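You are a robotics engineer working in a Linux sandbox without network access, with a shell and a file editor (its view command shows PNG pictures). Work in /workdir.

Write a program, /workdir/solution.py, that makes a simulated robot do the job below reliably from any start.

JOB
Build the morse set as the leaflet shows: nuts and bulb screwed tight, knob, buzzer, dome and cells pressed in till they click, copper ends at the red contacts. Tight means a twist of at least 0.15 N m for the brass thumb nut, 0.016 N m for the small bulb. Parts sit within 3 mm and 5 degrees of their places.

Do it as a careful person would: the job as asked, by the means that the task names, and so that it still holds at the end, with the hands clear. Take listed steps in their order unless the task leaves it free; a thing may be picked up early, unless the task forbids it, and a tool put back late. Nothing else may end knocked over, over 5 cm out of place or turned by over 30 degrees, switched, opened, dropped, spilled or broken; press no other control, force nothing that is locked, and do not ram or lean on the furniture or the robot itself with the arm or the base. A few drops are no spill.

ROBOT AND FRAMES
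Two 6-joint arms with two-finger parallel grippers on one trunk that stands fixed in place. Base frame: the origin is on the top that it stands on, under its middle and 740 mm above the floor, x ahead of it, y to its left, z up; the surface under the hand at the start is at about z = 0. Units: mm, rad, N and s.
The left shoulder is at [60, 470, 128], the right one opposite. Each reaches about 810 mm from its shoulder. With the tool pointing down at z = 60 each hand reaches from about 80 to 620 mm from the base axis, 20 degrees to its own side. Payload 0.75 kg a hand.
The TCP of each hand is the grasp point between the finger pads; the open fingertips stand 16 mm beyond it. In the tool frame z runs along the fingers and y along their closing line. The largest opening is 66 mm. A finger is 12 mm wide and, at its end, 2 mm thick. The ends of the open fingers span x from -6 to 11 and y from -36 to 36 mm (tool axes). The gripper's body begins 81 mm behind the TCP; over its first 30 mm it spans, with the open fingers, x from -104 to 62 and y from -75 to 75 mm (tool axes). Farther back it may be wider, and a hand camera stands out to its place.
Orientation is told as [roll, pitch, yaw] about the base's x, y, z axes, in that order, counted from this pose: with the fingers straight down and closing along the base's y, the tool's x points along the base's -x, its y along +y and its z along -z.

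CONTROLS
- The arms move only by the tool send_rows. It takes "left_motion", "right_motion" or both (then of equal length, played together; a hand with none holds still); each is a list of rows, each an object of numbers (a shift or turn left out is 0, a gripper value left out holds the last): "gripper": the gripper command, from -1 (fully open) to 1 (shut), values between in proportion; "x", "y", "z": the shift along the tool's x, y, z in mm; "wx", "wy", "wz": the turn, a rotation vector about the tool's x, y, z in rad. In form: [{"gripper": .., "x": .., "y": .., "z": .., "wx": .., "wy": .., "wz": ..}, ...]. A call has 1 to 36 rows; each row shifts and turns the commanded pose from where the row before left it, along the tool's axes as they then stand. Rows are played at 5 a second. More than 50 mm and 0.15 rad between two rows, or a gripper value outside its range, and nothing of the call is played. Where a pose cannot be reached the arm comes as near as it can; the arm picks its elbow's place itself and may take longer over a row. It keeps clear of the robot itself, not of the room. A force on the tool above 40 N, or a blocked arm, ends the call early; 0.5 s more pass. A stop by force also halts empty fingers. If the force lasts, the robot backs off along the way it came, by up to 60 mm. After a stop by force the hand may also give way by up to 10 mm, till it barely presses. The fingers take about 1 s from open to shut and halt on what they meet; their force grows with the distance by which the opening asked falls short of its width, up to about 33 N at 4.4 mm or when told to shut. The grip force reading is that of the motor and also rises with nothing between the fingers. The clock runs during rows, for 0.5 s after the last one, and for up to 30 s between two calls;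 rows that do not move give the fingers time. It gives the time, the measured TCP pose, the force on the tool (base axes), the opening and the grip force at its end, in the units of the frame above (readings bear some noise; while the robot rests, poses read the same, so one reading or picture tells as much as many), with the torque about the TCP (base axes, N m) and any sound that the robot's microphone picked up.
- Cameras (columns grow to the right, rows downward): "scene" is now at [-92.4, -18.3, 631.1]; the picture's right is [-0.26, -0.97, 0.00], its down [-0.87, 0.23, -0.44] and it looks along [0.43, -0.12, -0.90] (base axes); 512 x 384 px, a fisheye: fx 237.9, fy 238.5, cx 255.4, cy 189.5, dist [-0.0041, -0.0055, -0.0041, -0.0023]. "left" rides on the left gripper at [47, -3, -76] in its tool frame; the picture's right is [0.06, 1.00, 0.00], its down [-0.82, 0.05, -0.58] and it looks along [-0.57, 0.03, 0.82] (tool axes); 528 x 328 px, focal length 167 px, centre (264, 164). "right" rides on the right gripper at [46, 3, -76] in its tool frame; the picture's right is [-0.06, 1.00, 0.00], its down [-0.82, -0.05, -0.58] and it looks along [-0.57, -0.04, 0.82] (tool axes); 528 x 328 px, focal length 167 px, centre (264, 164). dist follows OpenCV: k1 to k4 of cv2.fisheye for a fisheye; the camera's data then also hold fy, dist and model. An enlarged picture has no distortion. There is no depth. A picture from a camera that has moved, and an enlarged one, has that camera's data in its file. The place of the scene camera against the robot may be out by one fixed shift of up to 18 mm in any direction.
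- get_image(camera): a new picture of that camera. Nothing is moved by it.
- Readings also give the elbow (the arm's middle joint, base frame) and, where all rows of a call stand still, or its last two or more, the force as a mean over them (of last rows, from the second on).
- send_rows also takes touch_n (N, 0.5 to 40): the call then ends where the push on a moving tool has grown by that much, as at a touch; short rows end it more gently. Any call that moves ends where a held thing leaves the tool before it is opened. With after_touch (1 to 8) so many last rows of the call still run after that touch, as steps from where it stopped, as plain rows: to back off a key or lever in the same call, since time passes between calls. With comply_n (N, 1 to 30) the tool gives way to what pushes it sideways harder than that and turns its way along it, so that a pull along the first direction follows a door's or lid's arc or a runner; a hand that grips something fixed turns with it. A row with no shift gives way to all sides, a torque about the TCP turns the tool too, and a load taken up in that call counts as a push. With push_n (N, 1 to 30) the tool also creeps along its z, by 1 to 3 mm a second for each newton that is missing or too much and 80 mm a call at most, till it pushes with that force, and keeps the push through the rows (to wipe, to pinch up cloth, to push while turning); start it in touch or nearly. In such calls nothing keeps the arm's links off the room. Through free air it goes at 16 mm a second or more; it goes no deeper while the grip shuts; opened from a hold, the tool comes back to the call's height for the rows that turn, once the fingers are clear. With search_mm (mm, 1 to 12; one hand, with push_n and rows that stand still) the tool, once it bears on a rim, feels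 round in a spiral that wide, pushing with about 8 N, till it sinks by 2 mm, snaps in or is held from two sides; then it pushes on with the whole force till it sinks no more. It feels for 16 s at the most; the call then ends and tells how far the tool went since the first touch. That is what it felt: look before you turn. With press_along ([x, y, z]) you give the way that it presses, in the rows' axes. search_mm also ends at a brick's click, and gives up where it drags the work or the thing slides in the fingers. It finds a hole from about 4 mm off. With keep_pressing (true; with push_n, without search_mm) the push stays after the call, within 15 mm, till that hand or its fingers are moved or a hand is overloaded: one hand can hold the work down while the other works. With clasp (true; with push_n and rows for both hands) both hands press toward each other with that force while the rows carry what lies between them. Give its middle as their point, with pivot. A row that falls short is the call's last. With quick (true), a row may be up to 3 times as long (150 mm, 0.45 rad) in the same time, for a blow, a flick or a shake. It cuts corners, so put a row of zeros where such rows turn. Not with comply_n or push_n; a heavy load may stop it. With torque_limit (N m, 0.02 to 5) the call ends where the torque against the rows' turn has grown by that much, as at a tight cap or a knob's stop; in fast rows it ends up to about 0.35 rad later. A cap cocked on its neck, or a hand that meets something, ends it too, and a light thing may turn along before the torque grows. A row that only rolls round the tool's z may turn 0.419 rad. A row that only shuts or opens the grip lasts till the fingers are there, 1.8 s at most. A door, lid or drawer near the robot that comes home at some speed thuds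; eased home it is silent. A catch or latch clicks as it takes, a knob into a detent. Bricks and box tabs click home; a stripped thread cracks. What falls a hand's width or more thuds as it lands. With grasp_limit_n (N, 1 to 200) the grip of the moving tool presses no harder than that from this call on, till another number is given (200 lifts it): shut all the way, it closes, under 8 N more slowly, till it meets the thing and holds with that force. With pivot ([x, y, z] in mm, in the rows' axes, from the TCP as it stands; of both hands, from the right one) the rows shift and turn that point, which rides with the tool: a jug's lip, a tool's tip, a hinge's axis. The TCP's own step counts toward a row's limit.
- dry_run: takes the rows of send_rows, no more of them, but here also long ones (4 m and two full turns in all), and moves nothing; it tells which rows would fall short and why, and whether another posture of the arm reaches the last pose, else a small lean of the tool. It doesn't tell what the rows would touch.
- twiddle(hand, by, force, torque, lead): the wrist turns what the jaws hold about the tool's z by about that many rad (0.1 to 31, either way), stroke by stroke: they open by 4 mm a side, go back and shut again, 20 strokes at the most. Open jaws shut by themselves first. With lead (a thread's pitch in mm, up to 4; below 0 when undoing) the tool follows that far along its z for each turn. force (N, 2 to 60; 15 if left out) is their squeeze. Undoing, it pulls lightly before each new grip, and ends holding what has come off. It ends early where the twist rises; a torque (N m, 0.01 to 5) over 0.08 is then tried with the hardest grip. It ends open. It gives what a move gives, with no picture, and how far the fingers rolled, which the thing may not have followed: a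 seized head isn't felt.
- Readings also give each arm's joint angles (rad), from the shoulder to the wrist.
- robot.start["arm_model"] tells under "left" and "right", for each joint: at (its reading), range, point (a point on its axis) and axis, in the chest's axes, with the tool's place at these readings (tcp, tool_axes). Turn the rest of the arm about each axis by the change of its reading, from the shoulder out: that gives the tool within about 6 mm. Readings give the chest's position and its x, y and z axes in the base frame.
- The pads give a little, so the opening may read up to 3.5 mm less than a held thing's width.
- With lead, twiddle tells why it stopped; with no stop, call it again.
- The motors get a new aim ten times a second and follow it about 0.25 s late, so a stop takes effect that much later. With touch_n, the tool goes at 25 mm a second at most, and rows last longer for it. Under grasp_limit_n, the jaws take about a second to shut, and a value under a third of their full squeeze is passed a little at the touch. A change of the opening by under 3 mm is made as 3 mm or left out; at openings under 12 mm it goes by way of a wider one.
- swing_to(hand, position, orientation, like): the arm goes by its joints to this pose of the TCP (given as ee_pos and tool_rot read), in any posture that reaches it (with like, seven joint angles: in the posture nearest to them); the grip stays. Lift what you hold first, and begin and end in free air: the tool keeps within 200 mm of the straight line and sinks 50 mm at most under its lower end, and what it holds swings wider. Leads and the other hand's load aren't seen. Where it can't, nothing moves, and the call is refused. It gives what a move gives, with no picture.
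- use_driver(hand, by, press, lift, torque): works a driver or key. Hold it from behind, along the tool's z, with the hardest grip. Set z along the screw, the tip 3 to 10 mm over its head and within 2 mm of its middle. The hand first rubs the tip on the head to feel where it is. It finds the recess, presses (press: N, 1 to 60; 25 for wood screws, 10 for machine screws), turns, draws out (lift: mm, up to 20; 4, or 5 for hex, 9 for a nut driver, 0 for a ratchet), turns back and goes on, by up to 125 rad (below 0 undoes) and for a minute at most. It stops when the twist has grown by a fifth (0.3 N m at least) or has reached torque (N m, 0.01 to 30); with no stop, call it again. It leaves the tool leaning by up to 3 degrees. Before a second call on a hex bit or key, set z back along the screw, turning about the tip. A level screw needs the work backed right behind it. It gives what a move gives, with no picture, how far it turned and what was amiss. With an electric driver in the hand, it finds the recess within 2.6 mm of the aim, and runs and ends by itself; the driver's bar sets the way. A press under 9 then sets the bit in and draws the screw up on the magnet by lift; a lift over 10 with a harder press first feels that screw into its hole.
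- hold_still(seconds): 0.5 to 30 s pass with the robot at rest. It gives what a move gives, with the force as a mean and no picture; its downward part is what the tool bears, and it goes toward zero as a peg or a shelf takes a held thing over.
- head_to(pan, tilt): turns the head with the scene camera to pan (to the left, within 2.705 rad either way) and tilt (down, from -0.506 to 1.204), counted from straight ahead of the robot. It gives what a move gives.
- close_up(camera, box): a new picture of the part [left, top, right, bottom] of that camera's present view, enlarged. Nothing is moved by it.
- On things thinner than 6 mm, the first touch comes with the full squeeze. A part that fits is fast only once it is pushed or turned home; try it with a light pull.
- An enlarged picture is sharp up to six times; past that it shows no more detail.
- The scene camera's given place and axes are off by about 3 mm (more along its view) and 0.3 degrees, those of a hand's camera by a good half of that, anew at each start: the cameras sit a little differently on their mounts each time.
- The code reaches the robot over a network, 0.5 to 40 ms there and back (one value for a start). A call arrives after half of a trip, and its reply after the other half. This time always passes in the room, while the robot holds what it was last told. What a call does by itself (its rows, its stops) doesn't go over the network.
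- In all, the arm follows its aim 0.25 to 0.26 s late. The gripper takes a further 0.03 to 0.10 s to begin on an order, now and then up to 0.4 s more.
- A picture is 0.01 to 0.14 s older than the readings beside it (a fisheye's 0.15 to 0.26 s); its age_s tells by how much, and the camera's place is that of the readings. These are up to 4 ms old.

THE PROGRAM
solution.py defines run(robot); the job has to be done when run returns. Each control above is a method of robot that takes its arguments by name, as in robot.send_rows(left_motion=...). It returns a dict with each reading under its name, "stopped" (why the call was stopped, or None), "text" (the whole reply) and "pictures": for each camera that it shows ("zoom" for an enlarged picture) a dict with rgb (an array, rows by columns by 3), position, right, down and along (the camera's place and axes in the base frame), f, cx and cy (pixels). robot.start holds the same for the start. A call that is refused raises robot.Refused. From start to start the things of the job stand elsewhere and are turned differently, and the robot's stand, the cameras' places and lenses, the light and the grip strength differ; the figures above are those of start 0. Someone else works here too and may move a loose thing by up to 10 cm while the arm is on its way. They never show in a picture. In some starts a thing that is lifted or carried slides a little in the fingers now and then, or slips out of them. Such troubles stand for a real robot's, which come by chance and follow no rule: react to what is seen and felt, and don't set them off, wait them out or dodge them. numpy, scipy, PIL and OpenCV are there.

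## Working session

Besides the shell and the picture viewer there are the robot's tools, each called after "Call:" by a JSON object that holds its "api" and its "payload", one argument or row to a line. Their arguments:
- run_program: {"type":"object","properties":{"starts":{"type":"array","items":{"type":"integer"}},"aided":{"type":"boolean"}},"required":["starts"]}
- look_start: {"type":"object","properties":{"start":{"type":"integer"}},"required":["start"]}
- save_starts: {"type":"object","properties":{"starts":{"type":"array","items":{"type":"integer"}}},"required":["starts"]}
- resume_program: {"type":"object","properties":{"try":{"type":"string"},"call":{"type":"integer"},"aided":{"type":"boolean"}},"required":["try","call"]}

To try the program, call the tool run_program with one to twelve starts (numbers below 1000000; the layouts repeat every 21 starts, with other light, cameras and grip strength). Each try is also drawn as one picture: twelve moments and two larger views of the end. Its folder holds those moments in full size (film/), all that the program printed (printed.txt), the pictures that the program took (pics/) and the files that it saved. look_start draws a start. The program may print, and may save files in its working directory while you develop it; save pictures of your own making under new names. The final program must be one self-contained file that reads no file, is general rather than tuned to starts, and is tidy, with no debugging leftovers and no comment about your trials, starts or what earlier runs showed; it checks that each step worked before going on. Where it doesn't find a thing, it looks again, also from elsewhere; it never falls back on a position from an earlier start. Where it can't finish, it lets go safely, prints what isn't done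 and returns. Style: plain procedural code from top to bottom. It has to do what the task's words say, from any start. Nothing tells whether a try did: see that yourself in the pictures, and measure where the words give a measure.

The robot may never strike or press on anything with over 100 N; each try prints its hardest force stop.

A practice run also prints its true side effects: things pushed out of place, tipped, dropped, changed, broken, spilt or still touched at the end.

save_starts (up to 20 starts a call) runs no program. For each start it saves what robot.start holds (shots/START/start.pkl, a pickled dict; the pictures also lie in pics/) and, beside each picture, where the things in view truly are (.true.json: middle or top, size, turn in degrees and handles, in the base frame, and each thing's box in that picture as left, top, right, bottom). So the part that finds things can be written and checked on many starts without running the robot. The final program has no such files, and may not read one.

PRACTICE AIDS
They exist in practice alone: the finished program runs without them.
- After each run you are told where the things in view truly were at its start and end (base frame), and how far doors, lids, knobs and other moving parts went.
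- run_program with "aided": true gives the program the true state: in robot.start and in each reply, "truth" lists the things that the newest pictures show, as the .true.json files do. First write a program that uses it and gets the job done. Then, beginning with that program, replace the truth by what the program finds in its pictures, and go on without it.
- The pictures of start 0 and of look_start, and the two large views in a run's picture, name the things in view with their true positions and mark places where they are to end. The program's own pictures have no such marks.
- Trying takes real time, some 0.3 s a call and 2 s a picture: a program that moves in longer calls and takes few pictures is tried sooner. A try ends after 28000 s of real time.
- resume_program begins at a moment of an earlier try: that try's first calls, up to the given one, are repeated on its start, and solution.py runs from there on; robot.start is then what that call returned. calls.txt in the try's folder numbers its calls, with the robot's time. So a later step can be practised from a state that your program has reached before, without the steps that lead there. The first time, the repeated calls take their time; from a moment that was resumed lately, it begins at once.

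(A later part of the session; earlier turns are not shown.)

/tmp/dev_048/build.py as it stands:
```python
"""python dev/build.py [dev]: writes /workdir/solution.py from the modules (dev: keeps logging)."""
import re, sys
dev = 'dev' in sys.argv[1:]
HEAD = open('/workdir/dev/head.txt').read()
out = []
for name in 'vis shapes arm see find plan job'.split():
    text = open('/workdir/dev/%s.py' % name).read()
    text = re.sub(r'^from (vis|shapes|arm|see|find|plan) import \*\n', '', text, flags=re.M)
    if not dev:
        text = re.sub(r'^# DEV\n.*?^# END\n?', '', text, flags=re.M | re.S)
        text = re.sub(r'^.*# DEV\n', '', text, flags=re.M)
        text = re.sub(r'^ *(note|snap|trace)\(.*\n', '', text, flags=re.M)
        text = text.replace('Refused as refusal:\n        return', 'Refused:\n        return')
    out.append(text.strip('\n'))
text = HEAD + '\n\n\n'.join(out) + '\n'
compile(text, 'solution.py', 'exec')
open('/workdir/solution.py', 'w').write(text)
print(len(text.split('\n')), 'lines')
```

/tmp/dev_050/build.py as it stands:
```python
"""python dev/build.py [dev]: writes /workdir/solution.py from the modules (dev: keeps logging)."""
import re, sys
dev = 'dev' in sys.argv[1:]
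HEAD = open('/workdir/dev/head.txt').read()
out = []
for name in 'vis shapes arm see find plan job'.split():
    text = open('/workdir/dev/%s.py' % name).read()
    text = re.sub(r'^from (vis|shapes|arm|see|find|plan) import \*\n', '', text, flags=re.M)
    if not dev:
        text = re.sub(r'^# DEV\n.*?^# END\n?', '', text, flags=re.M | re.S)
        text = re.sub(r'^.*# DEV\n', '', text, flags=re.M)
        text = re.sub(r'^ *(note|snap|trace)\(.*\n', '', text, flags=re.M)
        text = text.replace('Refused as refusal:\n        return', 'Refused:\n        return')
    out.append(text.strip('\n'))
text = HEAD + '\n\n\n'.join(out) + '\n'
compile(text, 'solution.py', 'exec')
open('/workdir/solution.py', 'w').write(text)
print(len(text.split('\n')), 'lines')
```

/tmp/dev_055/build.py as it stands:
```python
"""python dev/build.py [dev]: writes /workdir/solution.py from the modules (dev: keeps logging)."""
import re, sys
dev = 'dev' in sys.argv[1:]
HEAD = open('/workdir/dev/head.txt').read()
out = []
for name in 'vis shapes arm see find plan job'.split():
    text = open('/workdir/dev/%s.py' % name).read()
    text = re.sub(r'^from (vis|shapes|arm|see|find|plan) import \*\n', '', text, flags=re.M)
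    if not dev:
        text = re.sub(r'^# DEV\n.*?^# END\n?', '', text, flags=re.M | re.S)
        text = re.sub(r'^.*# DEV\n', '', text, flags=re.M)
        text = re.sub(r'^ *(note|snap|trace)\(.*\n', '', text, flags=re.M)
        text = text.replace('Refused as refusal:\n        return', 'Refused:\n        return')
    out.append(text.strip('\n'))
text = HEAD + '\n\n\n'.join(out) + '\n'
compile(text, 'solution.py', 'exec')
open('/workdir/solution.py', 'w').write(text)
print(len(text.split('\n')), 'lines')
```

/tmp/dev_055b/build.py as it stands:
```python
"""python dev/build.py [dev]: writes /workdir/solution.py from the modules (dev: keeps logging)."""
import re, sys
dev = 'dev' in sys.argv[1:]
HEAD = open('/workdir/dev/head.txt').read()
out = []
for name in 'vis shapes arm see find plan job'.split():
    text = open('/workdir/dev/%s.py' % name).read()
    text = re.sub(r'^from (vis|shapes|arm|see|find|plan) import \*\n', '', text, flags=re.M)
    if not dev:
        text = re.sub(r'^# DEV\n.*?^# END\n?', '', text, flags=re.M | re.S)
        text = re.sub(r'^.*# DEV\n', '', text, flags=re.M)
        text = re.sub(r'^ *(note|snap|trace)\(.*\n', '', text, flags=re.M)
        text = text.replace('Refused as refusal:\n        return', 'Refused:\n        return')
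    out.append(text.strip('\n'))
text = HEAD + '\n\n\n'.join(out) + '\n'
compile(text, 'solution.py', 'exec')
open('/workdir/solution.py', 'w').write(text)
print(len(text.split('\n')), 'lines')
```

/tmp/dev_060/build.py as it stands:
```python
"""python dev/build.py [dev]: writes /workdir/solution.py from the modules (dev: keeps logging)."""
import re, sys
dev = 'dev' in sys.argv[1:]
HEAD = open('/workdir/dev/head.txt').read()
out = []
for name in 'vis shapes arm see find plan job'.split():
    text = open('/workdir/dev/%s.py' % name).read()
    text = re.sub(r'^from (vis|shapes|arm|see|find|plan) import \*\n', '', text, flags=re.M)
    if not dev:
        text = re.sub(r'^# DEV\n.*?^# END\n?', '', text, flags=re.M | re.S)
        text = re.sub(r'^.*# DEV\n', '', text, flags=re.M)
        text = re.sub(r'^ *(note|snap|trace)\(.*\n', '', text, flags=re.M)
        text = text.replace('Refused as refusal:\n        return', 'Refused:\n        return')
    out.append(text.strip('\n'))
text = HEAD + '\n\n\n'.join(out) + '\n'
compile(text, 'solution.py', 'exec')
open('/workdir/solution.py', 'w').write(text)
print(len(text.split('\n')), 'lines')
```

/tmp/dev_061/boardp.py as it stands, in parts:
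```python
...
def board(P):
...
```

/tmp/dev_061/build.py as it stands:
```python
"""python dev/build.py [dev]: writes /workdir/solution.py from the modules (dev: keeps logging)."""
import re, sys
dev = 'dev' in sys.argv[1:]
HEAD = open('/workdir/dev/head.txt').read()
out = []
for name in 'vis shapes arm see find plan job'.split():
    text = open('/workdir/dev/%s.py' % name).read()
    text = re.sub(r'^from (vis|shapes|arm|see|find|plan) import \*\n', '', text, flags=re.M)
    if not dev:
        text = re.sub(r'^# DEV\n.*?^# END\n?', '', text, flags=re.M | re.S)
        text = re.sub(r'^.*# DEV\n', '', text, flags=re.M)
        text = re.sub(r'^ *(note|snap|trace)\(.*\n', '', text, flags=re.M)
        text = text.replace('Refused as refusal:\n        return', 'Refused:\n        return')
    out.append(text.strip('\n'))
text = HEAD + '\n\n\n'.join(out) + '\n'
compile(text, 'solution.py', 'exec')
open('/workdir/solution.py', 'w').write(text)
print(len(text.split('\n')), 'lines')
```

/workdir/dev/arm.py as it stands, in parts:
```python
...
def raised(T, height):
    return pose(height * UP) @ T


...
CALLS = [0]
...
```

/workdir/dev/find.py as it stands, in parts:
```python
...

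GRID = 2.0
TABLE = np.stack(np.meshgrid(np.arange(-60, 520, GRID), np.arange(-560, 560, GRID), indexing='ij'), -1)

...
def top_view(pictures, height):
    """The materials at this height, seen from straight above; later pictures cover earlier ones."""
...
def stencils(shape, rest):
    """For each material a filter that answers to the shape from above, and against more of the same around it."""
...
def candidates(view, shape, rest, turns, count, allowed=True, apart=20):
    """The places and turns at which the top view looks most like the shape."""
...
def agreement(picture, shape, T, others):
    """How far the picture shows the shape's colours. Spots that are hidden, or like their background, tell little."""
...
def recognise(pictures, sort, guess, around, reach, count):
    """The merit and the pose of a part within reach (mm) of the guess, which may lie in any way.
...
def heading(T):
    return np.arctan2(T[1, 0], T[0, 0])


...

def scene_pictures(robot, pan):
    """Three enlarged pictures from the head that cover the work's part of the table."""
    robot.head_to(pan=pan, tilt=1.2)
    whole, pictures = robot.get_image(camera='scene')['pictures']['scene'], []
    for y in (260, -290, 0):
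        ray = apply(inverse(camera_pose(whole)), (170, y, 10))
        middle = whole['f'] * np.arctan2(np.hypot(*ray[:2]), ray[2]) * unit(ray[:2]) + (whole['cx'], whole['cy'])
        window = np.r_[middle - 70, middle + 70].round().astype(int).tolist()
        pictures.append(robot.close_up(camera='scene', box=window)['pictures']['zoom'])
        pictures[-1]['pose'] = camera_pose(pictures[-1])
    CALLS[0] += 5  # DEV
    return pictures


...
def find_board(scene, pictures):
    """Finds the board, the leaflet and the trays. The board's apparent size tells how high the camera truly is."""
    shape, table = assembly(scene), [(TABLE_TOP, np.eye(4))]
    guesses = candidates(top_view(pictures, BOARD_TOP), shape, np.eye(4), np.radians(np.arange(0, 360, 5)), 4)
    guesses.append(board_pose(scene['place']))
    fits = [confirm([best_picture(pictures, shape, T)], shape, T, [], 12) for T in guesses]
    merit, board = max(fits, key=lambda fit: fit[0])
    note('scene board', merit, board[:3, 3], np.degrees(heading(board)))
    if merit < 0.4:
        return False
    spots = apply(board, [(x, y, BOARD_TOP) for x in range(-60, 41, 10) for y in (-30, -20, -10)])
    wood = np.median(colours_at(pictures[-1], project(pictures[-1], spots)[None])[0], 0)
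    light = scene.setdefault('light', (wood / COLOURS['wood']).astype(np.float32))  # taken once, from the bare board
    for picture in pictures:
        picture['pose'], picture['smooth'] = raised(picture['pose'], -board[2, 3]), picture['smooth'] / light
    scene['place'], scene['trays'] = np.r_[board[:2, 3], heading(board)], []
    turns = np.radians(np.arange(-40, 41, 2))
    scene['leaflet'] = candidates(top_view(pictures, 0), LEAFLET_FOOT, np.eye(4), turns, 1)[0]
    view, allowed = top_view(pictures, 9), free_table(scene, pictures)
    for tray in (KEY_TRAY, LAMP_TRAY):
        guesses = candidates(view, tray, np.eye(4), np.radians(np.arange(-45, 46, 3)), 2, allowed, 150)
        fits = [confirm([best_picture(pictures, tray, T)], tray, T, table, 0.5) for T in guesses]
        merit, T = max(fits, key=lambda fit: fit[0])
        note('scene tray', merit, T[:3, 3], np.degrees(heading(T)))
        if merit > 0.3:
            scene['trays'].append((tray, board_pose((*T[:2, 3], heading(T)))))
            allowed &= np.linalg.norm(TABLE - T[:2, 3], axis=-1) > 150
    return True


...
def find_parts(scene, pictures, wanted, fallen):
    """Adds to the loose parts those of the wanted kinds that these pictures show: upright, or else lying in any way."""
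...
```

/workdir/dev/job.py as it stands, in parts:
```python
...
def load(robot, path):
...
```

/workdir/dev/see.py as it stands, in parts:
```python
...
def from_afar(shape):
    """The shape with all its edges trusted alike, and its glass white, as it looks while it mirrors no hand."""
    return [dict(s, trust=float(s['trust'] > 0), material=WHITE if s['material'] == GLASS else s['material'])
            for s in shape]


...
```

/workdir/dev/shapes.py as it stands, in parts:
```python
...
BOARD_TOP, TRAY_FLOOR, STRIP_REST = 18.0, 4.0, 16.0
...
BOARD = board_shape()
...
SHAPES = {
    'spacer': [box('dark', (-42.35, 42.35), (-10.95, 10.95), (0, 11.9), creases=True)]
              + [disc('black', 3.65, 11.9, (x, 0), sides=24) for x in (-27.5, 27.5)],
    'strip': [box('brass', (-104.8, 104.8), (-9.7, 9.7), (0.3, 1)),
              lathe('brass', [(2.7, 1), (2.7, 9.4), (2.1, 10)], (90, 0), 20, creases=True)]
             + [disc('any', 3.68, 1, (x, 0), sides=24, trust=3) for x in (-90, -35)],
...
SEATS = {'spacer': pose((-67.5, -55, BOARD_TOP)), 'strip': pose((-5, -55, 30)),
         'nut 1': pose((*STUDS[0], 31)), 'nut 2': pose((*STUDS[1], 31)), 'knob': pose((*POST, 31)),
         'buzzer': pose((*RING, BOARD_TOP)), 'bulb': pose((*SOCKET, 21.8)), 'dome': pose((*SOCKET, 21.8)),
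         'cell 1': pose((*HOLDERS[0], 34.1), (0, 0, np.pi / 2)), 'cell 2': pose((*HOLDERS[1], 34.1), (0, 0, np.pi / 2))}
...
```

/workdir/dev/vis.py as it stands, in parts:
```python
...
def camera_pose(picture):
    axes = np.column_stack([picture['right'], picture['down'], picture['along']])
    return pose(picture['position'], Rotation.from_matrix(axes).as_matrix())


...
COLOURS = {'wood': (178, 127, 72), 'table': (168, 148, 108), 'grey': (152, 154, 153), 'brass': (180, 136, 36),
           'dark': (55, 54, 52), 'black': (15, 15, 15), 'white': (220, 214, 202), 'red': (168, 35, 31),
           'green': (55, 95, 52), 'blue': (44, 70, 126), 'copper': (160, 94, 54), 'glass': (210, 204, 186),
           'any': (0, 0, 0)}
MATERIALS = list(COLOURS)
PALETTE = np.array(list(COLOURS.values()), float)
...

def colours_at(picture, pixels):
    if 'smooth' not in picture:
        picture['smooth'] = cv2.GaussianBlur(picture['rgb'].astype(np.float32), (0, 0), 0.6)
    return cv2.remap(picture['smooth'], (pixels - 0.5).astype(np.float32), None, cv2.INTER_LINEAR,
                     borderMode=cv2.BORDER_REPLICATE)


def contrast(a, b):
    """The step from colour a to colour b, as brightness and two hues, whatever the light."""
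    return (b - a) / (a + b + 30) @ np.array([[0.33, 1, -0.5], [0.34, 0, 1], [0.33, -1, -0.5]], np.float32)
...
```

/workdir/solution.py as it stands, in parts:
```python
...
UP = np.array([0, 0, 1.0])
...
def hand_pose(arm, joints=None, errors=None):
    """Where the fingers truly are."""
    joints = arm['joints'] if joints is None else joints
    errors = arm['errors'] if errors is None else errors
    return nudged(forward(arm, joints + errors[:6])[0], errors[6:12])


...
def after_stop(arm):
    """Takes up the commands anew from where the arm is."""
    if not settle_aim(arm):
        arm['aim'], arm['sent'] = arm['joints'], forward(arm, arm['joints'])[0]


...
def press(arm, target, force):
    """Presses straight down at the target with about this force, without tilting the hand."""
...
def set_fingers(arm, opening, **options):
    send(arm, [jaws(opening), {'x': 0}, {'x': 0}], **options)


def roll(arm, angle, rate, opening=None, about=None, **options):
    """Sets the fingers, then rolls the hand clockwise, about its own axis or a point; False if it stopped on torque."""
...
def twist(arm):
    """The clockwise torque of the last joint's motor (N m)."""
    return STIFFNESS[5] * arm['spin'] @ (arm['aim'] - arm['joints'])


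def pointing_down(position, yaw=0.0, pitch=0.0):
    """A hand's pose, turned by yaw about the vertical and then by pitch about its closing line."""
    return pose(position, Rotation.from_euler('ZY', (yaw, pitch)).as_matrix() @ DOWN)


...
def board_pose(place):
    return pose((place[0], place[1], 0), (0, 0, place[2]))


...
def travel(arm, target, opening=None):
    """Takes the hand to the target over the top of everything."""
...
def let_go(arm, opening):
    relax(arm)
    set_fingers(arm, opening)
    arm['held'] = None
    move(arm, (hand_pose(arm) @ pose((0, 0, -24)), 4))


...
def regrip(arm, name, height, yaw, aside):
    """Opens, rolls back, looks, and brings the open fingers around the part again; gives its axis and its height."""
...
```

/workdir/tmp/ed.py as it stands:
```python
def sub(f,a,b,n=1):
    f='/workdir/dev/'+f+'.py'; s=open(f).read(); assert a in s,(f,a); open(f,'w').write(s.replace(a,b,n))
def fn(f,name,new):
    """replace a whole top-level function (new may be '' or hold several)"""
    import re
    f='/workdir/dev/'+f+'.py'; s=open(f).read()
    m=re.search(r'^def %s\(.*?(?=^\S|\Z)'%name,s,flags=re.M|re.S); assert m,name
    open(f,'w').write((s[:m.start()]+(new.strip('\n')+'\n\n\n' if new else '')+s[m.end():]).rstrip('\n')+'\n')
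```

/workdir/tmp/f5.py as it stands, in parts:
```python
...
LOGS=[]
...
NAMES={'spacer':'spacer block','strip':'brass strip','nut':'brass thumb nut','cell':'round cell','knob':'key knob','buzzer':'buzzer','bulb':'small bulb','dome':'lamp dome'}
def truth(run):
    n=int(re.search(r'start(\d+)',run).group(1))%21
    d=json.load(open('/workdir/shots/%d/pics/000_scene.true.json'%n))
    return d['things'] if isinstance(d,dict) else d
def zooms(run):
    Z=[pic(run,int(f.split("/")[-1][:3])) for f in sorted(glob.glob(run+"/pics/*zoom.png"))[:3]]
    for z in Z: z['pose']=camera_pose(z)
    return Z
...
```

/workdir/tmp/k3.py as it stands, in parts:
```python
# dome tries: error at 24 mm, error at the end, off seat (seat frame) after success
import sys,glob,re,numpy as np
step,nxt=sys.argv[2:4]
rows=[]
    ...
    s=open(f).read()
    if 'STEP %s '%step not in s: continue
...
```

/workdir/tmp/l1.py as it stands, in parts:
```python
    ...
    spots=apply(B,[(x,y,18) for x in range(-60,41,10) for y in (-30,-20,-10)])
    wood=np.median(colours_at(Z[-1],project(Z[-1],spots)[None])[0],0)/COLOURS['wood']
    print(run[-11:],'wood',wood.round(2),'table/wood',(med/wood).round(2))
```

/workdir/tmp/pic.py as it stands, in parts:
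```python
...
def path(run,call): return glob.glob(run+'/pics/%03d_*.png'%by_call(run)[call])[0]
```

View /workdir/tmp/a.png

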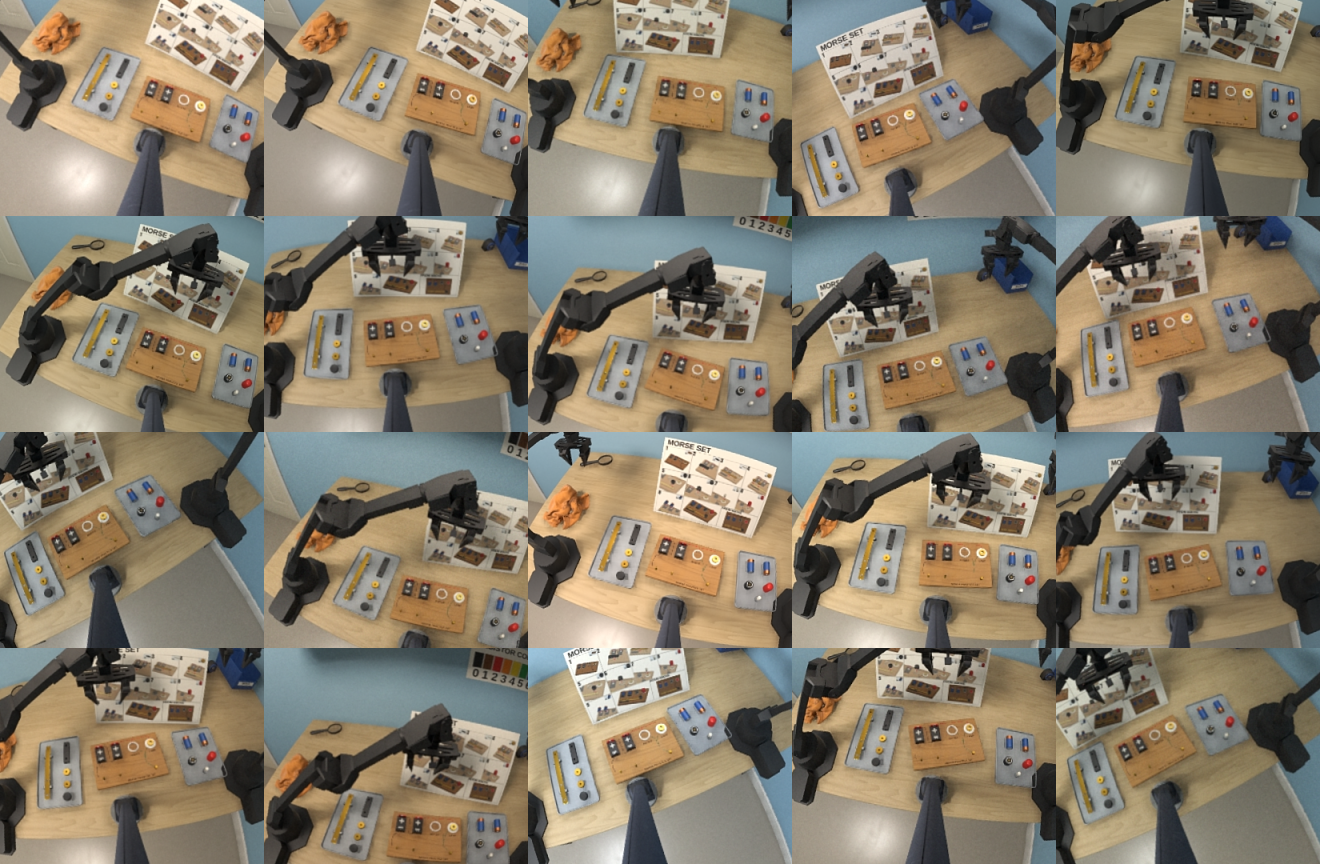

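```bash
cd /workdir && cat > tmp/l3.py <<'E'
# sensitivity of inspect's merit to casts; wood colour in the hands' calibration pictures
import sys,os,glob,pickle; sys.path[:0]=['/workdir/dev','/workdir/tmp']; os.chdir('/workdir/tmp')
from job import *
for f in sorted(glob.glob('/workdir/runs/06[16]*/inspect*.pkl')+glob.glob('/workdir/runs/060_start[59]/inspect*.pkl'))[:14]:
    pictures,sort,guess,around=pickle.load(open(f,'rb'))
    merit,T=recognise(pictures,sort,guess,around,14,8)
    behind=[(b,raised(U,-3)) for b,U in around]; out=[]
    for cast in ((1,1,1),(0.91,0.95,0.79),(1.1,0.95,0.95),(0.88,1,1.15),(0.75,0.75,0.75),(1.25,1.25,1.25)):
        P=[{**p,'smooth':p['smooth']*np.float32(cast)} for p in pictures]
        out.append(np.mean([agreement(p,from_afar(SHAPES[sort]),T,behind) for p in P]))
    print(f[14:],sort,round(merit,2),np.round(out,2))
E
OMP_NUM_THREADS=1 python tmp/l3.py
```

```text
060_start5/inspect1104.pkl dome 0.88 [0.89 0.86 0.94 0.84 0.85 0.91]
060_start5/inspect1142.pkl dome 0.73 [0.77 0.73 0.81 0.71 0.72 0.78]
060_start5/inspect121.pkl spacer 0.86 [0.93 0.92 0.89 0.99 0.95 0.91]
060_start5/inspect1230.pkl cell 0.74 [0.86 0.78 0.79 0.88 0.81 0.86]
060_start5/inspect1270.pkl cell 0.75 [0.9  0.85 0.86 0.88 0.87 0.88]
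060_start5/inspect1317.pkl cell 0.76 [0.9  0.85 0.87 0.88 0.87 0.9 ]
060_start5/inspect203.pkl strip 0.86 [0.93 0.96 0.93 0.82 0.74 0.95]
060_start5/inspect234.pkl strip 0.81 [0.94 0.79 0.94 0.67 0.73 0.96]
060_start5/inspect309.pkl nut 0.84 [0.89 0.92 0.88 0.85 0.87 0.89]
060_start5/inspect432.pkl nut 0.8 [0.88 0.91 0.87 0.77 0.83 0.89]
060_start5/inspect477.pkl nut 0.71 [0.86 0.9  0.85 0.82 0.84 0.87]
060_start5/inspect638.pkl knob 0.73 [0.98 0.97 0.94 1.   0.99 0.96]
060_start5/inspect722.pkl buzzer 0.63 [0.99 1.   0.98 0.99 1.   0.97]
060_start5/inspect74.pkl spacer 0.75 [0.97 0.99 0.97 0.96 0.99 0.91]
```

```bash
cd /workdir/tmp && cat > e3.py <<'E'
from ed import *
fn('vis','colours_at','''
def colours_at(picture, pixels):
    """The colours at these pixels, as they would be in plain light."""
    if 'smooth' not in picture:
        picture['smooth'] = cv2.GaussianBlur(picture['rgb'].astype(np.float32), (0, 0), 0.6)
    colours = cv2.remap(picture['smooth'], (pixels - 0.5).astype(np.float32), None, cv2.INTER_LINEAR,
                        borderMode=cv2.BORDER_REPLICATE)
    return colours / np.float32(picture['light']) if 'light' in picture else colours
''')
sub('find',"""        pictures[-1]['pose'] = camera_pose(pictures[-1])
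    CALLS[0] += 5  # DEV
    return pictures
""","""    CALLS[0] += 5  # DEV
    return balanced(pictures)
""")
sub('find',"def scene_pictures(robot, pan):",'''def balanced(pictures):
    """The pictures with their poses, and with the light as the table shows it, which fills most of them."""
    light = np.median(np.concatenate([picture['rgb'].reshape(-1, 3) for picture in pictures]), 0) / MOSTLY_TABLE
    return [{**picture, 'pose': camera_pose(picture), 'light': light} for picture in pictures]


def scene_pictures(robot, pan):''')
sub('find',"GRID = 2.0\n","MOSTLY_TABLE = (155, 127, 86)  # the median colour of a view of the table in plain light\nGRID = 2.0\n")
sub('find',"""    light = scene.setdefault('light', (wood / COLOURS['wood']).astype(np.float32))  # taken once, from the bare board
    for picture in pictures:
        picture['pose'], picture['smooth'] = raised(picture['pose'], -board[2, 3]), picture['smooth'] / light
""","""    light = scene.setdefault('light', pictures[-1]['light'] * wood / COLOURS['wood'])  # taken once, from the bare board
    for picture in pictures:
        picture.update(pose=raised(picture['pose'], -board[2, 3]), light=light)
""")
E
python e3.py && cd .. && sed -i "s/    for z in Z: z\['pose'\]=camera_pose(z)/    Z=balanced(Z)/; s#d=json.load(open('/workdir/shots/%d/pics/000_scene.true.json'%n))#d=json.load(open('/workdir/shots/%d/pics/000_scene.true.json'%(n if n<20 else 1007)))#" tmp/f5.py && cat > tmp/f6.py <<'E'
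# offline finder under extra casts
import sys; sys.path[:0]=['/workdir/tmp']
from f5 import *
for run in sorted(sum([glob.glob('/workdir/runs/'+s) for s in sys.argv[1].split(',')],[])):
  for cast in eval(sys.argv[2]):
    Z=zooms(run); tr=truth(run); LOGS.clear()
    Z=balanced([{**z,'rgb':np.clip(z['rgb']*np.array(cast),0,255).astype(np.uint8)} for z in Z])
    scene={'place':np.zeros(3),'leaflet':np.eye(4),'loose':[],'fitted':{},'trays':[],'missed':[]}
    ok=find_board(scene,Z)
    if ok: find_parts(scene,Z,map(kind,SEATS),False)
    bad=[a[1] for a in LOGS if a[0]=='scene' and min((np.hypot(*(a[3][:2]-t['centre'][:2])) for t in tr if t['name']==NAMES[a[1]]),default=-1)>14]
    print(run[-7:],cast,'board %.2f'%LOGS[0][1],'trays',[round(float(a[1]),2) for a in LOGS if a[0]=='scene tray'],'n',len(scene['loose']),'min',min([(round(float(a[2]),2),a[1]) for a in LOGS if a[0]=='scene'],default=0),'leaflet x %.0f'%scene['leaflet'][0,3],bad)
E
(OMP_NUM_THREADS=1 python tmp/f6.py '066*' '[(1,1,1)]' > tmp/o1.txt &  OMP_NUM_THREADS=1 python tmp/f6.py '066_start47,066_start53' '[(.9,1,.85),(1.15,.9,.9),(.8,.95,1.2),(.65,.65,.65),(1.25,1.25,1.25),(1,1.15,1)]' > tmp/o2.txt; wait); cat tmp/o1.txt tmp/o2.txt
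```

```text
start20 (1, 1, 1) board 0.03 trays [] n 0 min 0 leaflet x 0 []
start44 (1, 1, 1) board 0.86 trays [0.63, 0.71] n 10 min (0.59, 'nut') leaflet x 340 []
start45 (1, 1, 1) board 0.87 trays [0.53, 0.73] n 10 min (0.54, 'nut') leaflet x 360 []
start46 (1, 1, 1) board 0.03 trays [] n 0 min 0 leaflet x 0 []
start47 (1, 1, 1) board 0.87 trays [0.66, 0.66] n 10 min (0.58, 'nut') leaflet x 328 []
start48 (1, 1, 1) board 0.85 trays [0.65, 0.74] n 10 min (0.59, 'nut') leaflet x 360 []
start49 (1, 1, 1) board 0.87 trays [0.63, 0.72] n 10 min (0.55, 'nut') leaflet x 332 []
start50 (1, 1, 1) board 0.03 trays [] n 0 min 0 leaflet x 0 []
start51 (1, 1, 1) board 0.04 trays [] n 0 min 0 leaflet x 0 []
start52 (1, 1, 1) board 0.01 trays [] n 0 min 0 leaflet x 0 []
start53 (1, 1, 1) board 0.88 trays [0.65, 0.72] n 10 min (0.5, 'nut') leaflet x 328 []
start54 (1, 1, 1) board 0.87 trays [0.62, 0.73] n 10 min (0.6, 'nut') leaflet x 334 []
start47 (0.9, 1, 0.85) board 0.87 trays [0.66, 0.64] n 10 min (0.58, 'nut') leaflet x 328 []
start47 (1.15, 0.9, 0.9) board 0.87 trays [0.66, 0.64] n 10 min (0.6, 'nut') leaflet x 328 []
start47 (0.8, 0.95, 1.2) board 0.87 trays [0.65, 0.65] n 10 min (0.6, 'nut') leaflet x 328 []
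start47 (0.65, 0.65, 0.65) board 0.87 trays [0.65, 0.65] n 10 min (0.61, 'nut') leaflet x 328 []
start47 (1.25, 1.25, 1.25) board 0.87 trays [0.66, 0.65] n 10 min (0.59, 'nut') leaflet x 328 []
start47 (1, 1.15, 1) board 0.87 trays [0.65, 0.65] n 10 min (0.59, 'nut') leaflet x 328 []
start53 (0.9, 1, 0.85) board 0.88 trays [0.65, 0.72] n 10 min (0.54, 'nut') leaflet x 328 []
start53 (1.15, 0.9, 0.9) board 0.88 trays [0.65, 0.72] n 10 min (0.51, 'nut') leaflet x 328 []
start53 (0.8, 0.95, 1.2) board 0.89 trays [0.65, 0.72] n 10 min (0.53, 'nut') leaflet x 328 []
start53 (0.65, 0.65, 0.65) board 0.88 trays [0.65, 0.72] n 10 min (0.51, 'nut') leaflet x 328 []
start53 (1.25, 1.25, 1.25) board 0.89 trays [0.65, 0.72] n 10 min (0.44, 'nut') leaflet x 328 []
start53 (1, 1.15, 1) board 0.88 trays [0.65, 0.72] n 10 min (0.53, 'nut') leaflet x 328 []
```

```bash
cd /workdir && cat > tmp/f7.py <<'E'
import sys; sys.path[:0]=['/workdir/tmp']
from f5 import *
ims=[]
for s in sys.argv[1:]:
    Z=zooms('/workdir/runs/066_start'+s); print(Z[0]['light'])
    v=top_view(Z,18)
    print([(G[:2,3].round().tolist(),round(np.degrees(heading(G)))) for G in candidates(v,BOARD,np.eye(4),np.radians(np.arange(0,360,5)),4)])
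    print({MATERIALS[m]:round(float(f.clip(0).sum()),2) for m,f in stencils(BOARD,np.eye(4)).items()})
    ims.append(np.hstack([PALETTE[v.argmax(-1)][::-1,::-1],np.repeat(255*v[::-1,::-1,:1],3,-1)]))
cv2.imwrite('a.png',np.vstack(ims)[...,::-1])
E
python tmp/f7.py 46 53
```

```text
[1.0516129  1.05511811 1.15116279]
[([168.0, -474.0], 0), ([158.0, -448.0], 90), ([172.0, 392.0], 0), ([188.0, -468.0], 50)]
{'wood': 0.56, 'dark': 0.17, 'white': 0.12}
[1.0516129  1.12598425 1.23255814]
[([176.0, -26.0], -85), ([154.0, -436.0], 90), ([164.0, 396.0], 0), ([8.0, 346.0], -90)]
{'wood': 0.56, 'dark': 0.17, 'white': 0.12}[ WARN:0@7.882] global loadsave.cpp:1063 imwrite_ Unsupported depth image for selected encoder is fallbacked to CV_8U.
```

View /workdir/tmp/a.png

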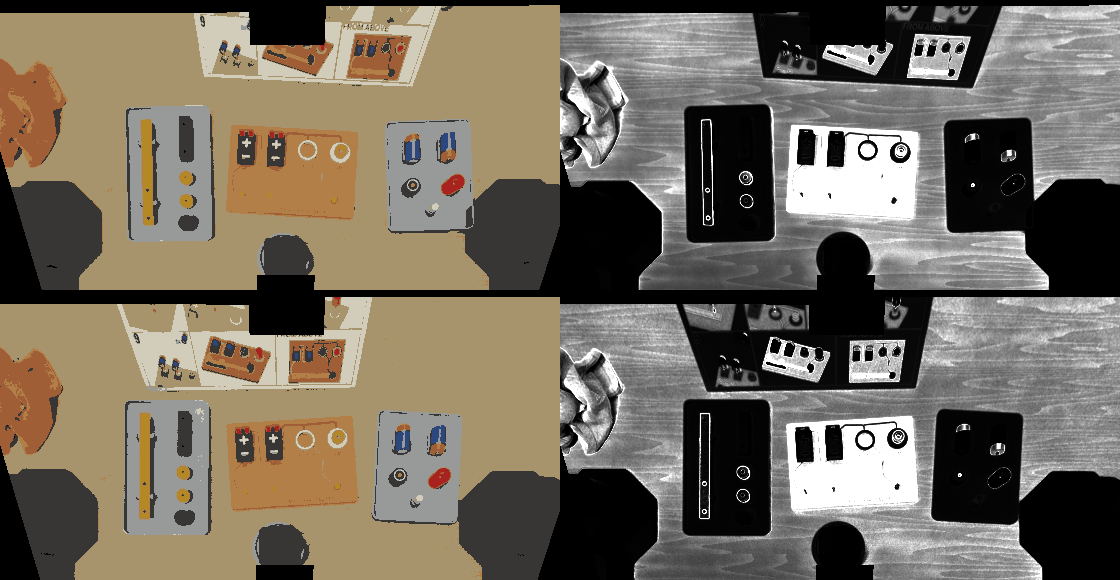

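```bash
cd /workdir && cat > tmp/f7.py <<'E'
import sys; sys.path[:0]=['/workdir/tmp']
from f5 import *
for s,turn in (('46',-95),('53',-85)):
    Z=zooms('/workdir/runs/066_start'+s); v=top_view(Z,18); S={}
    for m,st in stencils(BOARD,np.eye(4)).items():
        mid=(len(st)-1)/2
        for name,k in (('+',st.clip(0)),('-',st.clip(None,0))):
            S[MATERIALS[m]+name]=cv2.filter2D(v[...,m],-1,cv2.warpAffine(k,cv2.getRotationMatrix2D((mid,mid),turn,1),k.shape),borderType=cv2.BORDER_CONSTANT)
    tot=sum(S.values()); w=tot[90:150,240:300]; c=np.add(np.unravel_index(w.argmax(),w.shape),(90,240))
    print(s,TABLE[tuple(c)],tot[tuple(c)],{k:round(float(x[tuple(c)]),2) for k,x in S.items()},'max',tot.max(),TABLE[np.unravel_index(tot.argmax(),tot.shape)])
E
python tmp/f7.py
```

```text
46 [180. -24.] 0.23865458 {'wood+': 0.52, 'wood-': -0.5, 'dark+': 0.14, 'dark-': 0.0, 'white+': 0.07, 'white-': 0.0} max 0.25531957 [ 20. 340.]
53 [176. -26.] 0.29529393 {'wood+': 0.53, 'wood-': -0.46, 'dark+': 0.15, 'dark-': 0.0, 'white+': 0.08, 'white-': 0.0} max 0.29529393 [176. -26.]
```

```bash
cd /workdir/tmp && cat > e4.py <<'E'
from ed import *
sub('find',"""    guesses = candidates(top_view(pictures, BOARD_TOP), shape, np.eye(4), np.radians(np.arange(0, 360, 5)), 4)
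""","""    view = top_view(pictures, BOARD_TOP) ** 4  # sharpened, as the table's wood is much like the board's
    guesses = candidates(view, shape, np.eye(4), np.radians(np.arange(0, 360, 5)), 4, apart=60)
""")
E
python e4.py; cat > f7.py <<'E'
import sys; sys.path[:0]=['/workdir/tmp']
from f5 import *
for run in sorted(sum([glob.glob('/workdir/runs/'+s) for s in sys.argv[1].split(',')],[])):
    Z=zooms(run); out=[]
    for cast in ((1,1,1),(.97,1.02,1),(1.03,.98,1.03)):
        v=top_view([{**z,'light':z['light']*cast} for z in Z],18)**4; F=stencils(BOARD,np.eye(4)); best=None
        for turn in range(0,360,5):
            s=sum(cv2.filter2D(v[...,m],-1,cv2.warpAffine(k,cv2.getRotationMatrix2D(((len(k)-1)/2,)*2,turn,1),k.shape),borderType=cv2.BORDER_CONSTANT) for m,k in F.items())
            best=s if best is None else np.maximum(best,s)
        near=np.linalg.norm(TABLE-(168,-30),axis=-1)<70
        out.append('%.2f/%.2f'%(best[near].max(),best[~near].max()))
    print(run[-7:],*out,end=' | ')
E
(OMP_NUM_THREADS=1 python f7.py '066*' > o1.txt &  OMP_NUM_THREADS=1 python f7.py '061*' > o2.txt; wait); cat o1.txt o2.txt
```

```text
start20 0.44/0.25 0.38/0.27 0.46/0.25 | start44 0.45/0.27 0.40/0.27 0.46/0.27 | start45 0.49/0.27 0.40/0.27 0.53/0.28 | start46 0.41/0.24 0.34/0.27 0.44/0.24 | start47 0.48/0.25 0.41/0.26 0.51/0.27 | start48 0.47/0.24 0.37/0.26 0.48/0.25 | start49 0.48/0.22 0.41/0.28 0.49/0.23 | start50 0.45/0.28 0.33/0.29 0.47/0.27 | start51 0.45/0.29 0.38/0.28 0.45/0.29 | start52 0.43/0.23 0.36/0.27 0.43/0.24 | start53 0.49/0.23 0.41/0.26 0.51/0.23 | start54 0.49/0.25 0.39/0.25 0.53/0.26 | start34 0.58/0.30 0.45/0.27 0.59/0.31 | start35 0.52/0.27 0.43/0.27 0.56/0.28 | start36 0.47/0.29 0.41/0.27 0.49/0.29 | start37 0.46/0.23 0.40/0.27 0.45/0.24 | start38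 0.48/0.27 0.40/0.26 0.51/0.29 | start39 0.44/0.27 0.35/0.27 0.44/0.27 | start40 0.47/0.25 0.37/0.27 0.49/0.25 | start41 0.47/0.25 0.37/0.27 0.51/0.25 | start42 0.41/0.24 0.33/0.27 0.44/0.25 | start43 0.51/0.26 0.43/0.27 0.52/0.25 | 
```

```bash
cd /workdir/tmp && python - <<'E'
from ed import *
sub('find',"np.radians(np.arange(0, 360, 5)), 4, apart=60)","np.radians(np.arange(0, 360, 5)), 8, apart=60)")
E
cd ..; (OMP_NUM_THREADS=1 python tmp/f6.py '066*,045*' '[(1,1,1)]' > tmp/o1.txt &  OMP_NUM_THREADS=1 python tmp/f6.py '061*,051*' '[(1,1,1)]' > tmp/o2.txt; wait); cat tmp/o1.txt tmp/o2.txt | sed 's/(1, 1, 1) //'
```

```text
start13 board 0.88 trays [0.64, 0.71] n 10 min (0.59, 'nut') leaflet x 348 []
start14 board 0.88 trays [0.63, 0.71] n 10 min (0.59, 'nut') leaflet x 340 []
start15 board 0.87 trays [0.66, 0.68] n 10 min (0.59, 'nut') leaflet x 346 []
start16 board 0.86 trays [0.67, 0.74] n 10 min (0.58, 'nut') leaflet x 320 []
start17 board 0.88 trays [0.63, 0.75] n 10 min (0.62, 'nut') leaflet x 340 []
start18 board 0.87 trays [0.66, 0.74] n 10 min (0.59, 'nut') leaflet x 348 []
start19 board 0.87 trays [0.66, 0.74] n 10 min (0.5, 'nut') leaflet x 338 []
start21 board 0.87 trays [0.63, 0.71] n 10 min (0.64, 'nut') leaflet x 352 []
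start29 board 0.88 trays [0.65, 0.74] n 10 min (0.59, 'nut') leaflet x 340 []
start30 board 0.88 trays [0.65, 0.73] n 10 min (0.61, 'nut') leaflet x 328 []
start20 board 0.85 trays [0.63, 0.72] n 10 min (0.55, 'nut') leaflet x 360 []
start44 board 0.86 trays [0.63, 0.71] n 10 min (0.59, 'nut') leaflet x 340 []
start45 board 0.87 trays [0.53, 0.73] n 10 min (0.54, 'nut') leaflet x 360 []
start46 board 0.85 trays [0.65, 0.72] n 10 min (0.51, 'nut') leaflet x 356 []
start47 board 0.87 trays [0.66, 0.66] n 10 min (0.58, 'nut') leaflet x 328 []
start48 board 0.85 trays [0.65, 0.74] n 10 min (0.59, 'nut') leaflet x 360 []
start49 board 0.87 trays [0.63, 0.72] n 10 min (0.55, 'nut') leaflet x 332 []
start50 board 0.87 trays [0.62, 0.75] n 10 min (0.5, 'nut') leaflet x 342 []
start51 board 0.84 trays [0.62, 0.72] n 10 min (0.52, 'nut') leaflet x 324 []
start52 board 0.88 trays [0.65, 0.7] n 10 min (0.57, 'nut') leaflet x 358 []
start53 board 0.88 trays [0.65, 0.72] n 10 min (0.5, 'nut') leaflet x 328 []
start54 board 0.87 trays [0.61, 0.73] n 10 min (0.6, 'nut') leaflet x 334 []
start22 board 0.87 trays [0.65, 0.68] n 10 min (0.63, 'nut') leaflet x 324 []
start23 board 0.87 trays [0.66, 0.73] n 10 min (0.65, 'nut') leaflet x 334 []
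start24 board 0.86 trays [0.57, 0.73] n 10 min (0.56, 'nut') leaflet x 368 []
start25 board 0.86 trays [0.64, 0.73] n 10 min (0.6, 'nut') leaflet x 358 []
start26 board 0.86 trays [0.65, 0.69] n 10 min (0.57, 'nut') leaflet x 324 []
start27 board 0.87 trays [0.55, 0.75] n 10 min (0.57, 'nut') leaflet x 350 []
start28 board 0.87 trays [0.6, 0.72] n 10 min (0.57, 'nut') leaflet x 348 []
start31 board 0.88 trays [0.5, 0.7] n 10 min (0.59, 'nut') leaflet x 352 []
start32 board 0.86 trays [0.58, 0.72] n 10 min (0.6, 'nut') leaflet x 332 []
start33 board 0.86 trays [0.64, 0.67] n 10 min (0.52, 'nut') leaflet x 342 []
start34 board 0.83 trays [0.64, 0.74] n 10 min (0.52, 'nut') leaflet x 360 []
start35 board 0.88 trays [0.64, 0.72] n 10 min (0.56, 'nut') leaflet x 348 []
start36 board 0.86 trays [0.66, 0.66] n 10 min (0.5, 'nut') leaflet x 356 []
start37 board 0.87 trays [0.66, 0.74] n 10 min (0.59, 'nut') leaflet x 320 []
start38 board 0.89 trays [0.62, 0.7] n 10 min (0.56, 'nut') leaflet x 340 []
start39 board 0.88 trays [0.64, 0.71] n 10 min (0.61, 'nut') leaflet x 350 []
start40 board 0.88 trays [0.66, 0.74] n 10 min (0.53, 'nut') leaflet x 346 []
start41 board 0.86 trays [0.64, 0.74] n 10 min (0.53, 'nut') leaflet x 352 []
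start42 board 0.88 trays [0.64, 0.72] n 10 min (0.58, 'nut') leaflet x 346 []
start43 board 0.86 trays [0.62, 0.68] n 10 min (0.54, 'nut') leaflet x 320 []
```

```bash
cd /workdir && python tmp/k3.py '066*' dome 'cell 1' | cut -c1-150; for f in runs/066_*/log.txt; do python - "$f" <<'E'
import sys,re
s=open(sys.argv[1]).read()
if 'STEP knob' not in s: sys.exit()
out=[]
for a,b in (('nut 1','nut 2'),('nut 2','knob')):
    t=s.split('STEP '+a)[1].split('STEP '+b)[0]
    groups=[];cur=[]
    for l in t.split('\n'):
        if l.startswith('    twist'): cur.append(float(l.split()[1]))
        elif l.startswith('  fitted') and cur: groups.append(cur);cur=[]
    out.append(' | '.join(' '.join('%.2f'%x for x in g) for g in groups))
print(sys.argv[1][9:16],'N1:',out[0],'  N2:',out[1])
E
done; grep -h heard runs/066_*/log.txt | sed 's/.*heard/heard/' | sort | uniq -c
```

```text
066_start20 r -12 OK[-0.1 -0.5]>[-0.1 0.3] p1 off[-0.2 0.1]
066_start44 r -5 OK[-0.4 -0.2]>[-0.2 0.1] p1 off[-0.2 0.3]
066_start45 r 2 OK[0.4 0.2]>[0.4 0.3] p9 off[-0.2 0.2]
066_start46 r -5 OK[0.0 -0.3]>[-0.1 -0.1] p2 off[0.1 -0.4]
066_start48 r 0 OK[-0.3 -0.0]>[-0.1 -0.4] p3 off[-0.1 0.1]
066_start49 r -2 OK[-0.1 0.2]>[0.1 0.6] p3 off[0.1 0.4]
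066_start50 r -1 OK[-0.1 0.2]>[-0.1 0.3] p-0 off[-0.2 0.3]
066_start51 r -3 OK[-0.8 -0.2]>[-0.4 0.3] p0 off[-0.1 0.5]
066_start52 r 8 OK[-0.6 -0.2]>[-0.3 0.1] p0 off[-0.1 -0.0]
066_start53 r -2 OK[0.3 0.1]>[-0.1 -0.4] p2 off[0.0 -0.5]
066_start54 r -6 OK[-0.4 -0.1]>[-0.5 0.4] p0 off[0.1 0.3]
start20 N1: 0.22 0.23 0.31 0.28   N2: 0.28 0.33
start44 N1: 0.17 0.20 0.19 0.19 0.20 0.31 0.28   N2: 0.17 0.22 0.26 0.21
start45 N1: 0.23 0.25 0.27 0.29   N2: 0.20 0.32 0.21
start46 N1: 0.27 0.28   N2: 0.19 0.24 0.25 0.28 0.28
start48 N1: 0.18 0.20 0.25 0.25 0.27 0.27   N2: 0.24 0.26 0.30
start49 N1: 0.23 0.23 0.22 0.28 0.30   N2: 0.23 0.27 0.21
start50 N1: 0.21 0.15 0.16 0.17 0.20 0.23 0.25 0.13 | 0.14 0.17 0.18 0.15 0.17 0.25 0.31   N2: 0.25 0.26 0.21
start51 N1: 0.15 0.11 0.24 0.18 0.27 0.33   N2: 0.21 0.19 0.17 0.22 0.26 0.19
start52 N1: 0.15 0.30 0.11   N2: 0.20 0.13 0.20 0.21 0.24 0.19 0.17 0.23 | 0.29 0.14
start53 N1: 0.25 0.26 0.23   N2: 0.23 0.28 0.31
start54 N1: 0.32 0.19   N2: 0.27 0.23
     55 heard: snap
```

```bash
cd /workdir && cat > tmp/x_nut.py <<'E'
def run(robot):
    arms = load(robot, DUMP)
    for a in arms: a['errand'] = a['held'] = None
    arm = arms[0]; scene = arm['scene']; after_stop(arm)
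    for name in ('nut 1', 'nut 2'):
        shape = scene['fitted'].pop(name)
        spot = (board_pose(scene['place']) @ SEATS[name])[:3, 3]
        def angle():
            r = robot.get_image(camera='left'); tr = r['truth']; things = tr['things'] if isinstance(tr, dict) else tr
            b = [t for t in things if t['name'] == 'morse board'][0]
            n = min((t for t in things if t['name'] == 'brass thumb nut'), key=lambda t: np.hypot(*(t['centre'][:2] - spot[:2])))
            return round((n['yaw'] - b['yaw']) % 360)
        travel(arm, pointing_down(spot + 50 * UP, 0), 36)
        axis, _ = regrip(arm, name, 0, 0, 3.5)
        a0 = angle(); set_fingers(arm, 0, grasp_limit_n=200); press(arm, hand_pose(arm), 6); out = []
        for k in range(24):
            roll(arm, -0.07, 0.1, about=axis); out.append((angle(), round(twist(arm), 2)))
            if (out[-1][0] - a0) % 360 in range(32, 100): break
        print(name, 'final', a0, 'undo', ' '.join('%d:%.2f' % o for o in out)); out = []
        axis, _ = regrip(arm, name, 0, 0, 3.5); set_fingers(arm, 0); press(arm, hand_pose(arm), 6)
        for k in range(22):
            roll(arm, 0.05, 0.1, about=axis); out.append((angle(), round(twist(arm), 2)))
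        print('   redo', ' '.join('%d:%.2f' % o for o in out))
        let_go(arm, 40); scene['fitted'][name] = shape
E
python dev/build.py dev; cat tmp/x_nut.py >> solution.py; echo "DUMP='/workdir/runs/066_start52/knob.pkl'" >> solution.py; grep "^STEP knob" runs/066_start{52,51,44}/log.txt
```

```text
2028 lines
runs/066_start52/log.txt:STEP knob call 357 time 546.3 9.7
runs/066_start51/log.txt:STEP knob call 387 time 586.2 9.3
runs/066_start44/log.txt:STEP knob call 334 time 535.4 11.9
```

Call:
{"api": "resume_program", "payload": {
  "try": "066_start52",
  "call": 357,
  "aided": true
}}

```text
start 52: the program ran to its end; ended at 661 s after 177 calls; force stops 0; side effects: none; picture: runs/068_start52/film.png
truly, at the start (base frame, mm): morse board middle [180.0, -28.0, 20.0], turned -73.0 degrees; spacer block middle [240.0, 198.0, 10.0], turned -1.0 degrees; brass strip middle [174.0, 274.0, 21.0], turned -1.0 degrees; brass thumb nut middle [160.0, 198.0, 11.0], turned 89.0 degrees; brass thumb nut middle [114.0, 199.0, 11.0], turned 89.0 degrees; round cell middle [218.0, -265.0, 17.0], turned -91.0 degrees; round cell middle [217.0, -335.0, 17.0], turned 89.0 degrees; key knob middle [69.0, 200.0, 15.0], turned 89.0 degrees; buzzer middle [143.0, -259.0, 14.0], turned 89.0 degrees; lamp dome middle [142.0, -339.0, 23.0], turned 89.0 degrees; orange t-shirt middle [289.0, 547.0, 31.0], its own corners (two of the hem, then the upper outer ends) [[321.0, 558.0, 9.0], [295.0, 565.0, 1.0], [231.0, 633.0, 1.0], [316.0, 447.0, 2.0]], the middle of its top edge [245.0, 530.0, 2.0], 21% lying open; buzzer parts tray middle [167.0, -300.0, 7.0], turned -91.0 degrees; magnifying glass middle [630.0, 560.0, 9.0], turned -65.0 degrees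; key parts tray middle [173.0, 234.0, 10.0], turned -91.0 degrees; morse set leaflet middle [448.0, 65.0, 133.0], turned -88.0 degrees; felt disc middle [518.0, -337.0, 680.0], turned 90.0 degrees
truly, at the end (base frame, mm): morse board middle [182.0, -13.0, 20.0], turned -82.0 degrees; spacer block middle [118.0, 46.0, 24.0], turned -82.0 degrees; brass strip middle [127.0, -16.0, 35.0], turned -83.0 degrees; brass thumb nut middle [114.0, 74.0, 39.0], turned 128.0 degrees; brass thumb nut middle [122.0, 19.0, 39.0], turned 142.0 degrees; round cell middle [218.0, -265.0, 17.0], turned -91.0 degrees; round cell middle [217.0, -335.0, 17.0], turned 89.0 degrees; key knob middle [69.0, 200.0, 15.0], turned 89.0 degrees; buzzer middle [143.0, -259.0, 14.0], turned 89.0 degrees; lamp dome middle [142.0, -339.0, 23.0], turned 89.0 degrees; key parts tray middle [173.0, 234.0, 10.0], turned -91.0 degrees; buzzer parts tray middle [167.0, -300.0, 7.0], turned -91.0 degrees; morse set leaflet middle [448.0, 65.0, 133.0], turned -88.0 degrees; tape measure middle [650.0, -530.0, 33.0], turned -70.0 degrees; offcut bin middle [620.0, -680.0, 63.0], turned -90.0 degrees
nut 1 final 217 undo 217:-0.14 217:-0.19 219:-0.21 222:-0.18 227:-0.07 230:-0.11 235:-0.10 239:-0.09 243:-0.09 247:-0.10 251:-0.11
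   redo 248:0.09 245:0.11 242:0.08 240:0.09 237:0.08 234:0.08 231:0.06 229:0.16 225:0.07 223:0.19 220:0.19 218:0.25 215:0.24 214:0.27 214:0.20 213:0.24 213:0.15 213:0.23 213:0.27 212:0.28 211:0.31 210:0.29
nut 2 final 225 undo 227:-0.24 231:-0.21 235:-0.19 239:-0.16 243:-0.13 247:-0.12 251:-0.10 255:-0.10 260:-0.06
   redo 257:0.09 255:0.10 252:0.10 249:0.12 246:0.09 243:0.10 241:0.14 238:0.13 236:0.12 235:0.19 233:0.18 231:0.22 230:0.24 228:0.23 228:0.29 226:0.30 225:0.22 225:0.24 225:0.13 225:0.20 225:0.26 224:0.25
```

```bash
cd /workdir; python - <<'E'
s=open('/workdir/tmp/x_nut.py').read()
s=s.replace("        let_go(arm, 40);","""        out = []
        for rate, aside, force in ((0.13, 3.5, 6), (0.13, 3.5, 6), (0.35, 3.5, 6), (0.13, 3.5, 0), (0.13, 2, 6), (0.13, 5, 6)):
            axis, _ = regrip(arm, name, 0, 0.4, aside); set_fingers(arm, 0)
            if force: press(arm, hand_pose(arm), force)
            free = roll(arm, 0.8, rate, about=axis, torque_limit=0.32); out.append('%s %d %s' % ((rate, aside, force), angle(), free))
        print('   strokes', out, arm['reading']['left_grip_force'])
        let_go(arm, 40);""")
open('/workdir/tmp/x_nut.py','w').write(s)
E
python dev/build.py dev; cat tmp/x_nut.py >> solution.py; echo "DUMP='/workdir/runs/051_start28/knob.pkl'" >> solution.py; grep "^STEP knob" runs/051_start28/log.txt; for f in runs/0{51,61,66}_*/log.txt; do echo -n "$(echo $f | cut -c15-16):$(grep '^    twist' $f | awk '{s+=$NF;n++} END {if(n) printf "%.0f",s/n}') "; done
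```

```text
2028 lines
STEP knob call 840 time 1182.5 1092.3
22:0 23:0 24:0 25:0 26:0 27:0 28:0 31:0 32:0 33:0 34:33 35:25 36:31 37:33 38:29 39:33 40:33 41:25 42:32 43:31 20:33 44:32 45:26 46:33 47: 48:33 49:28 50:30 51:33 52:30 53:33 54:33 
```

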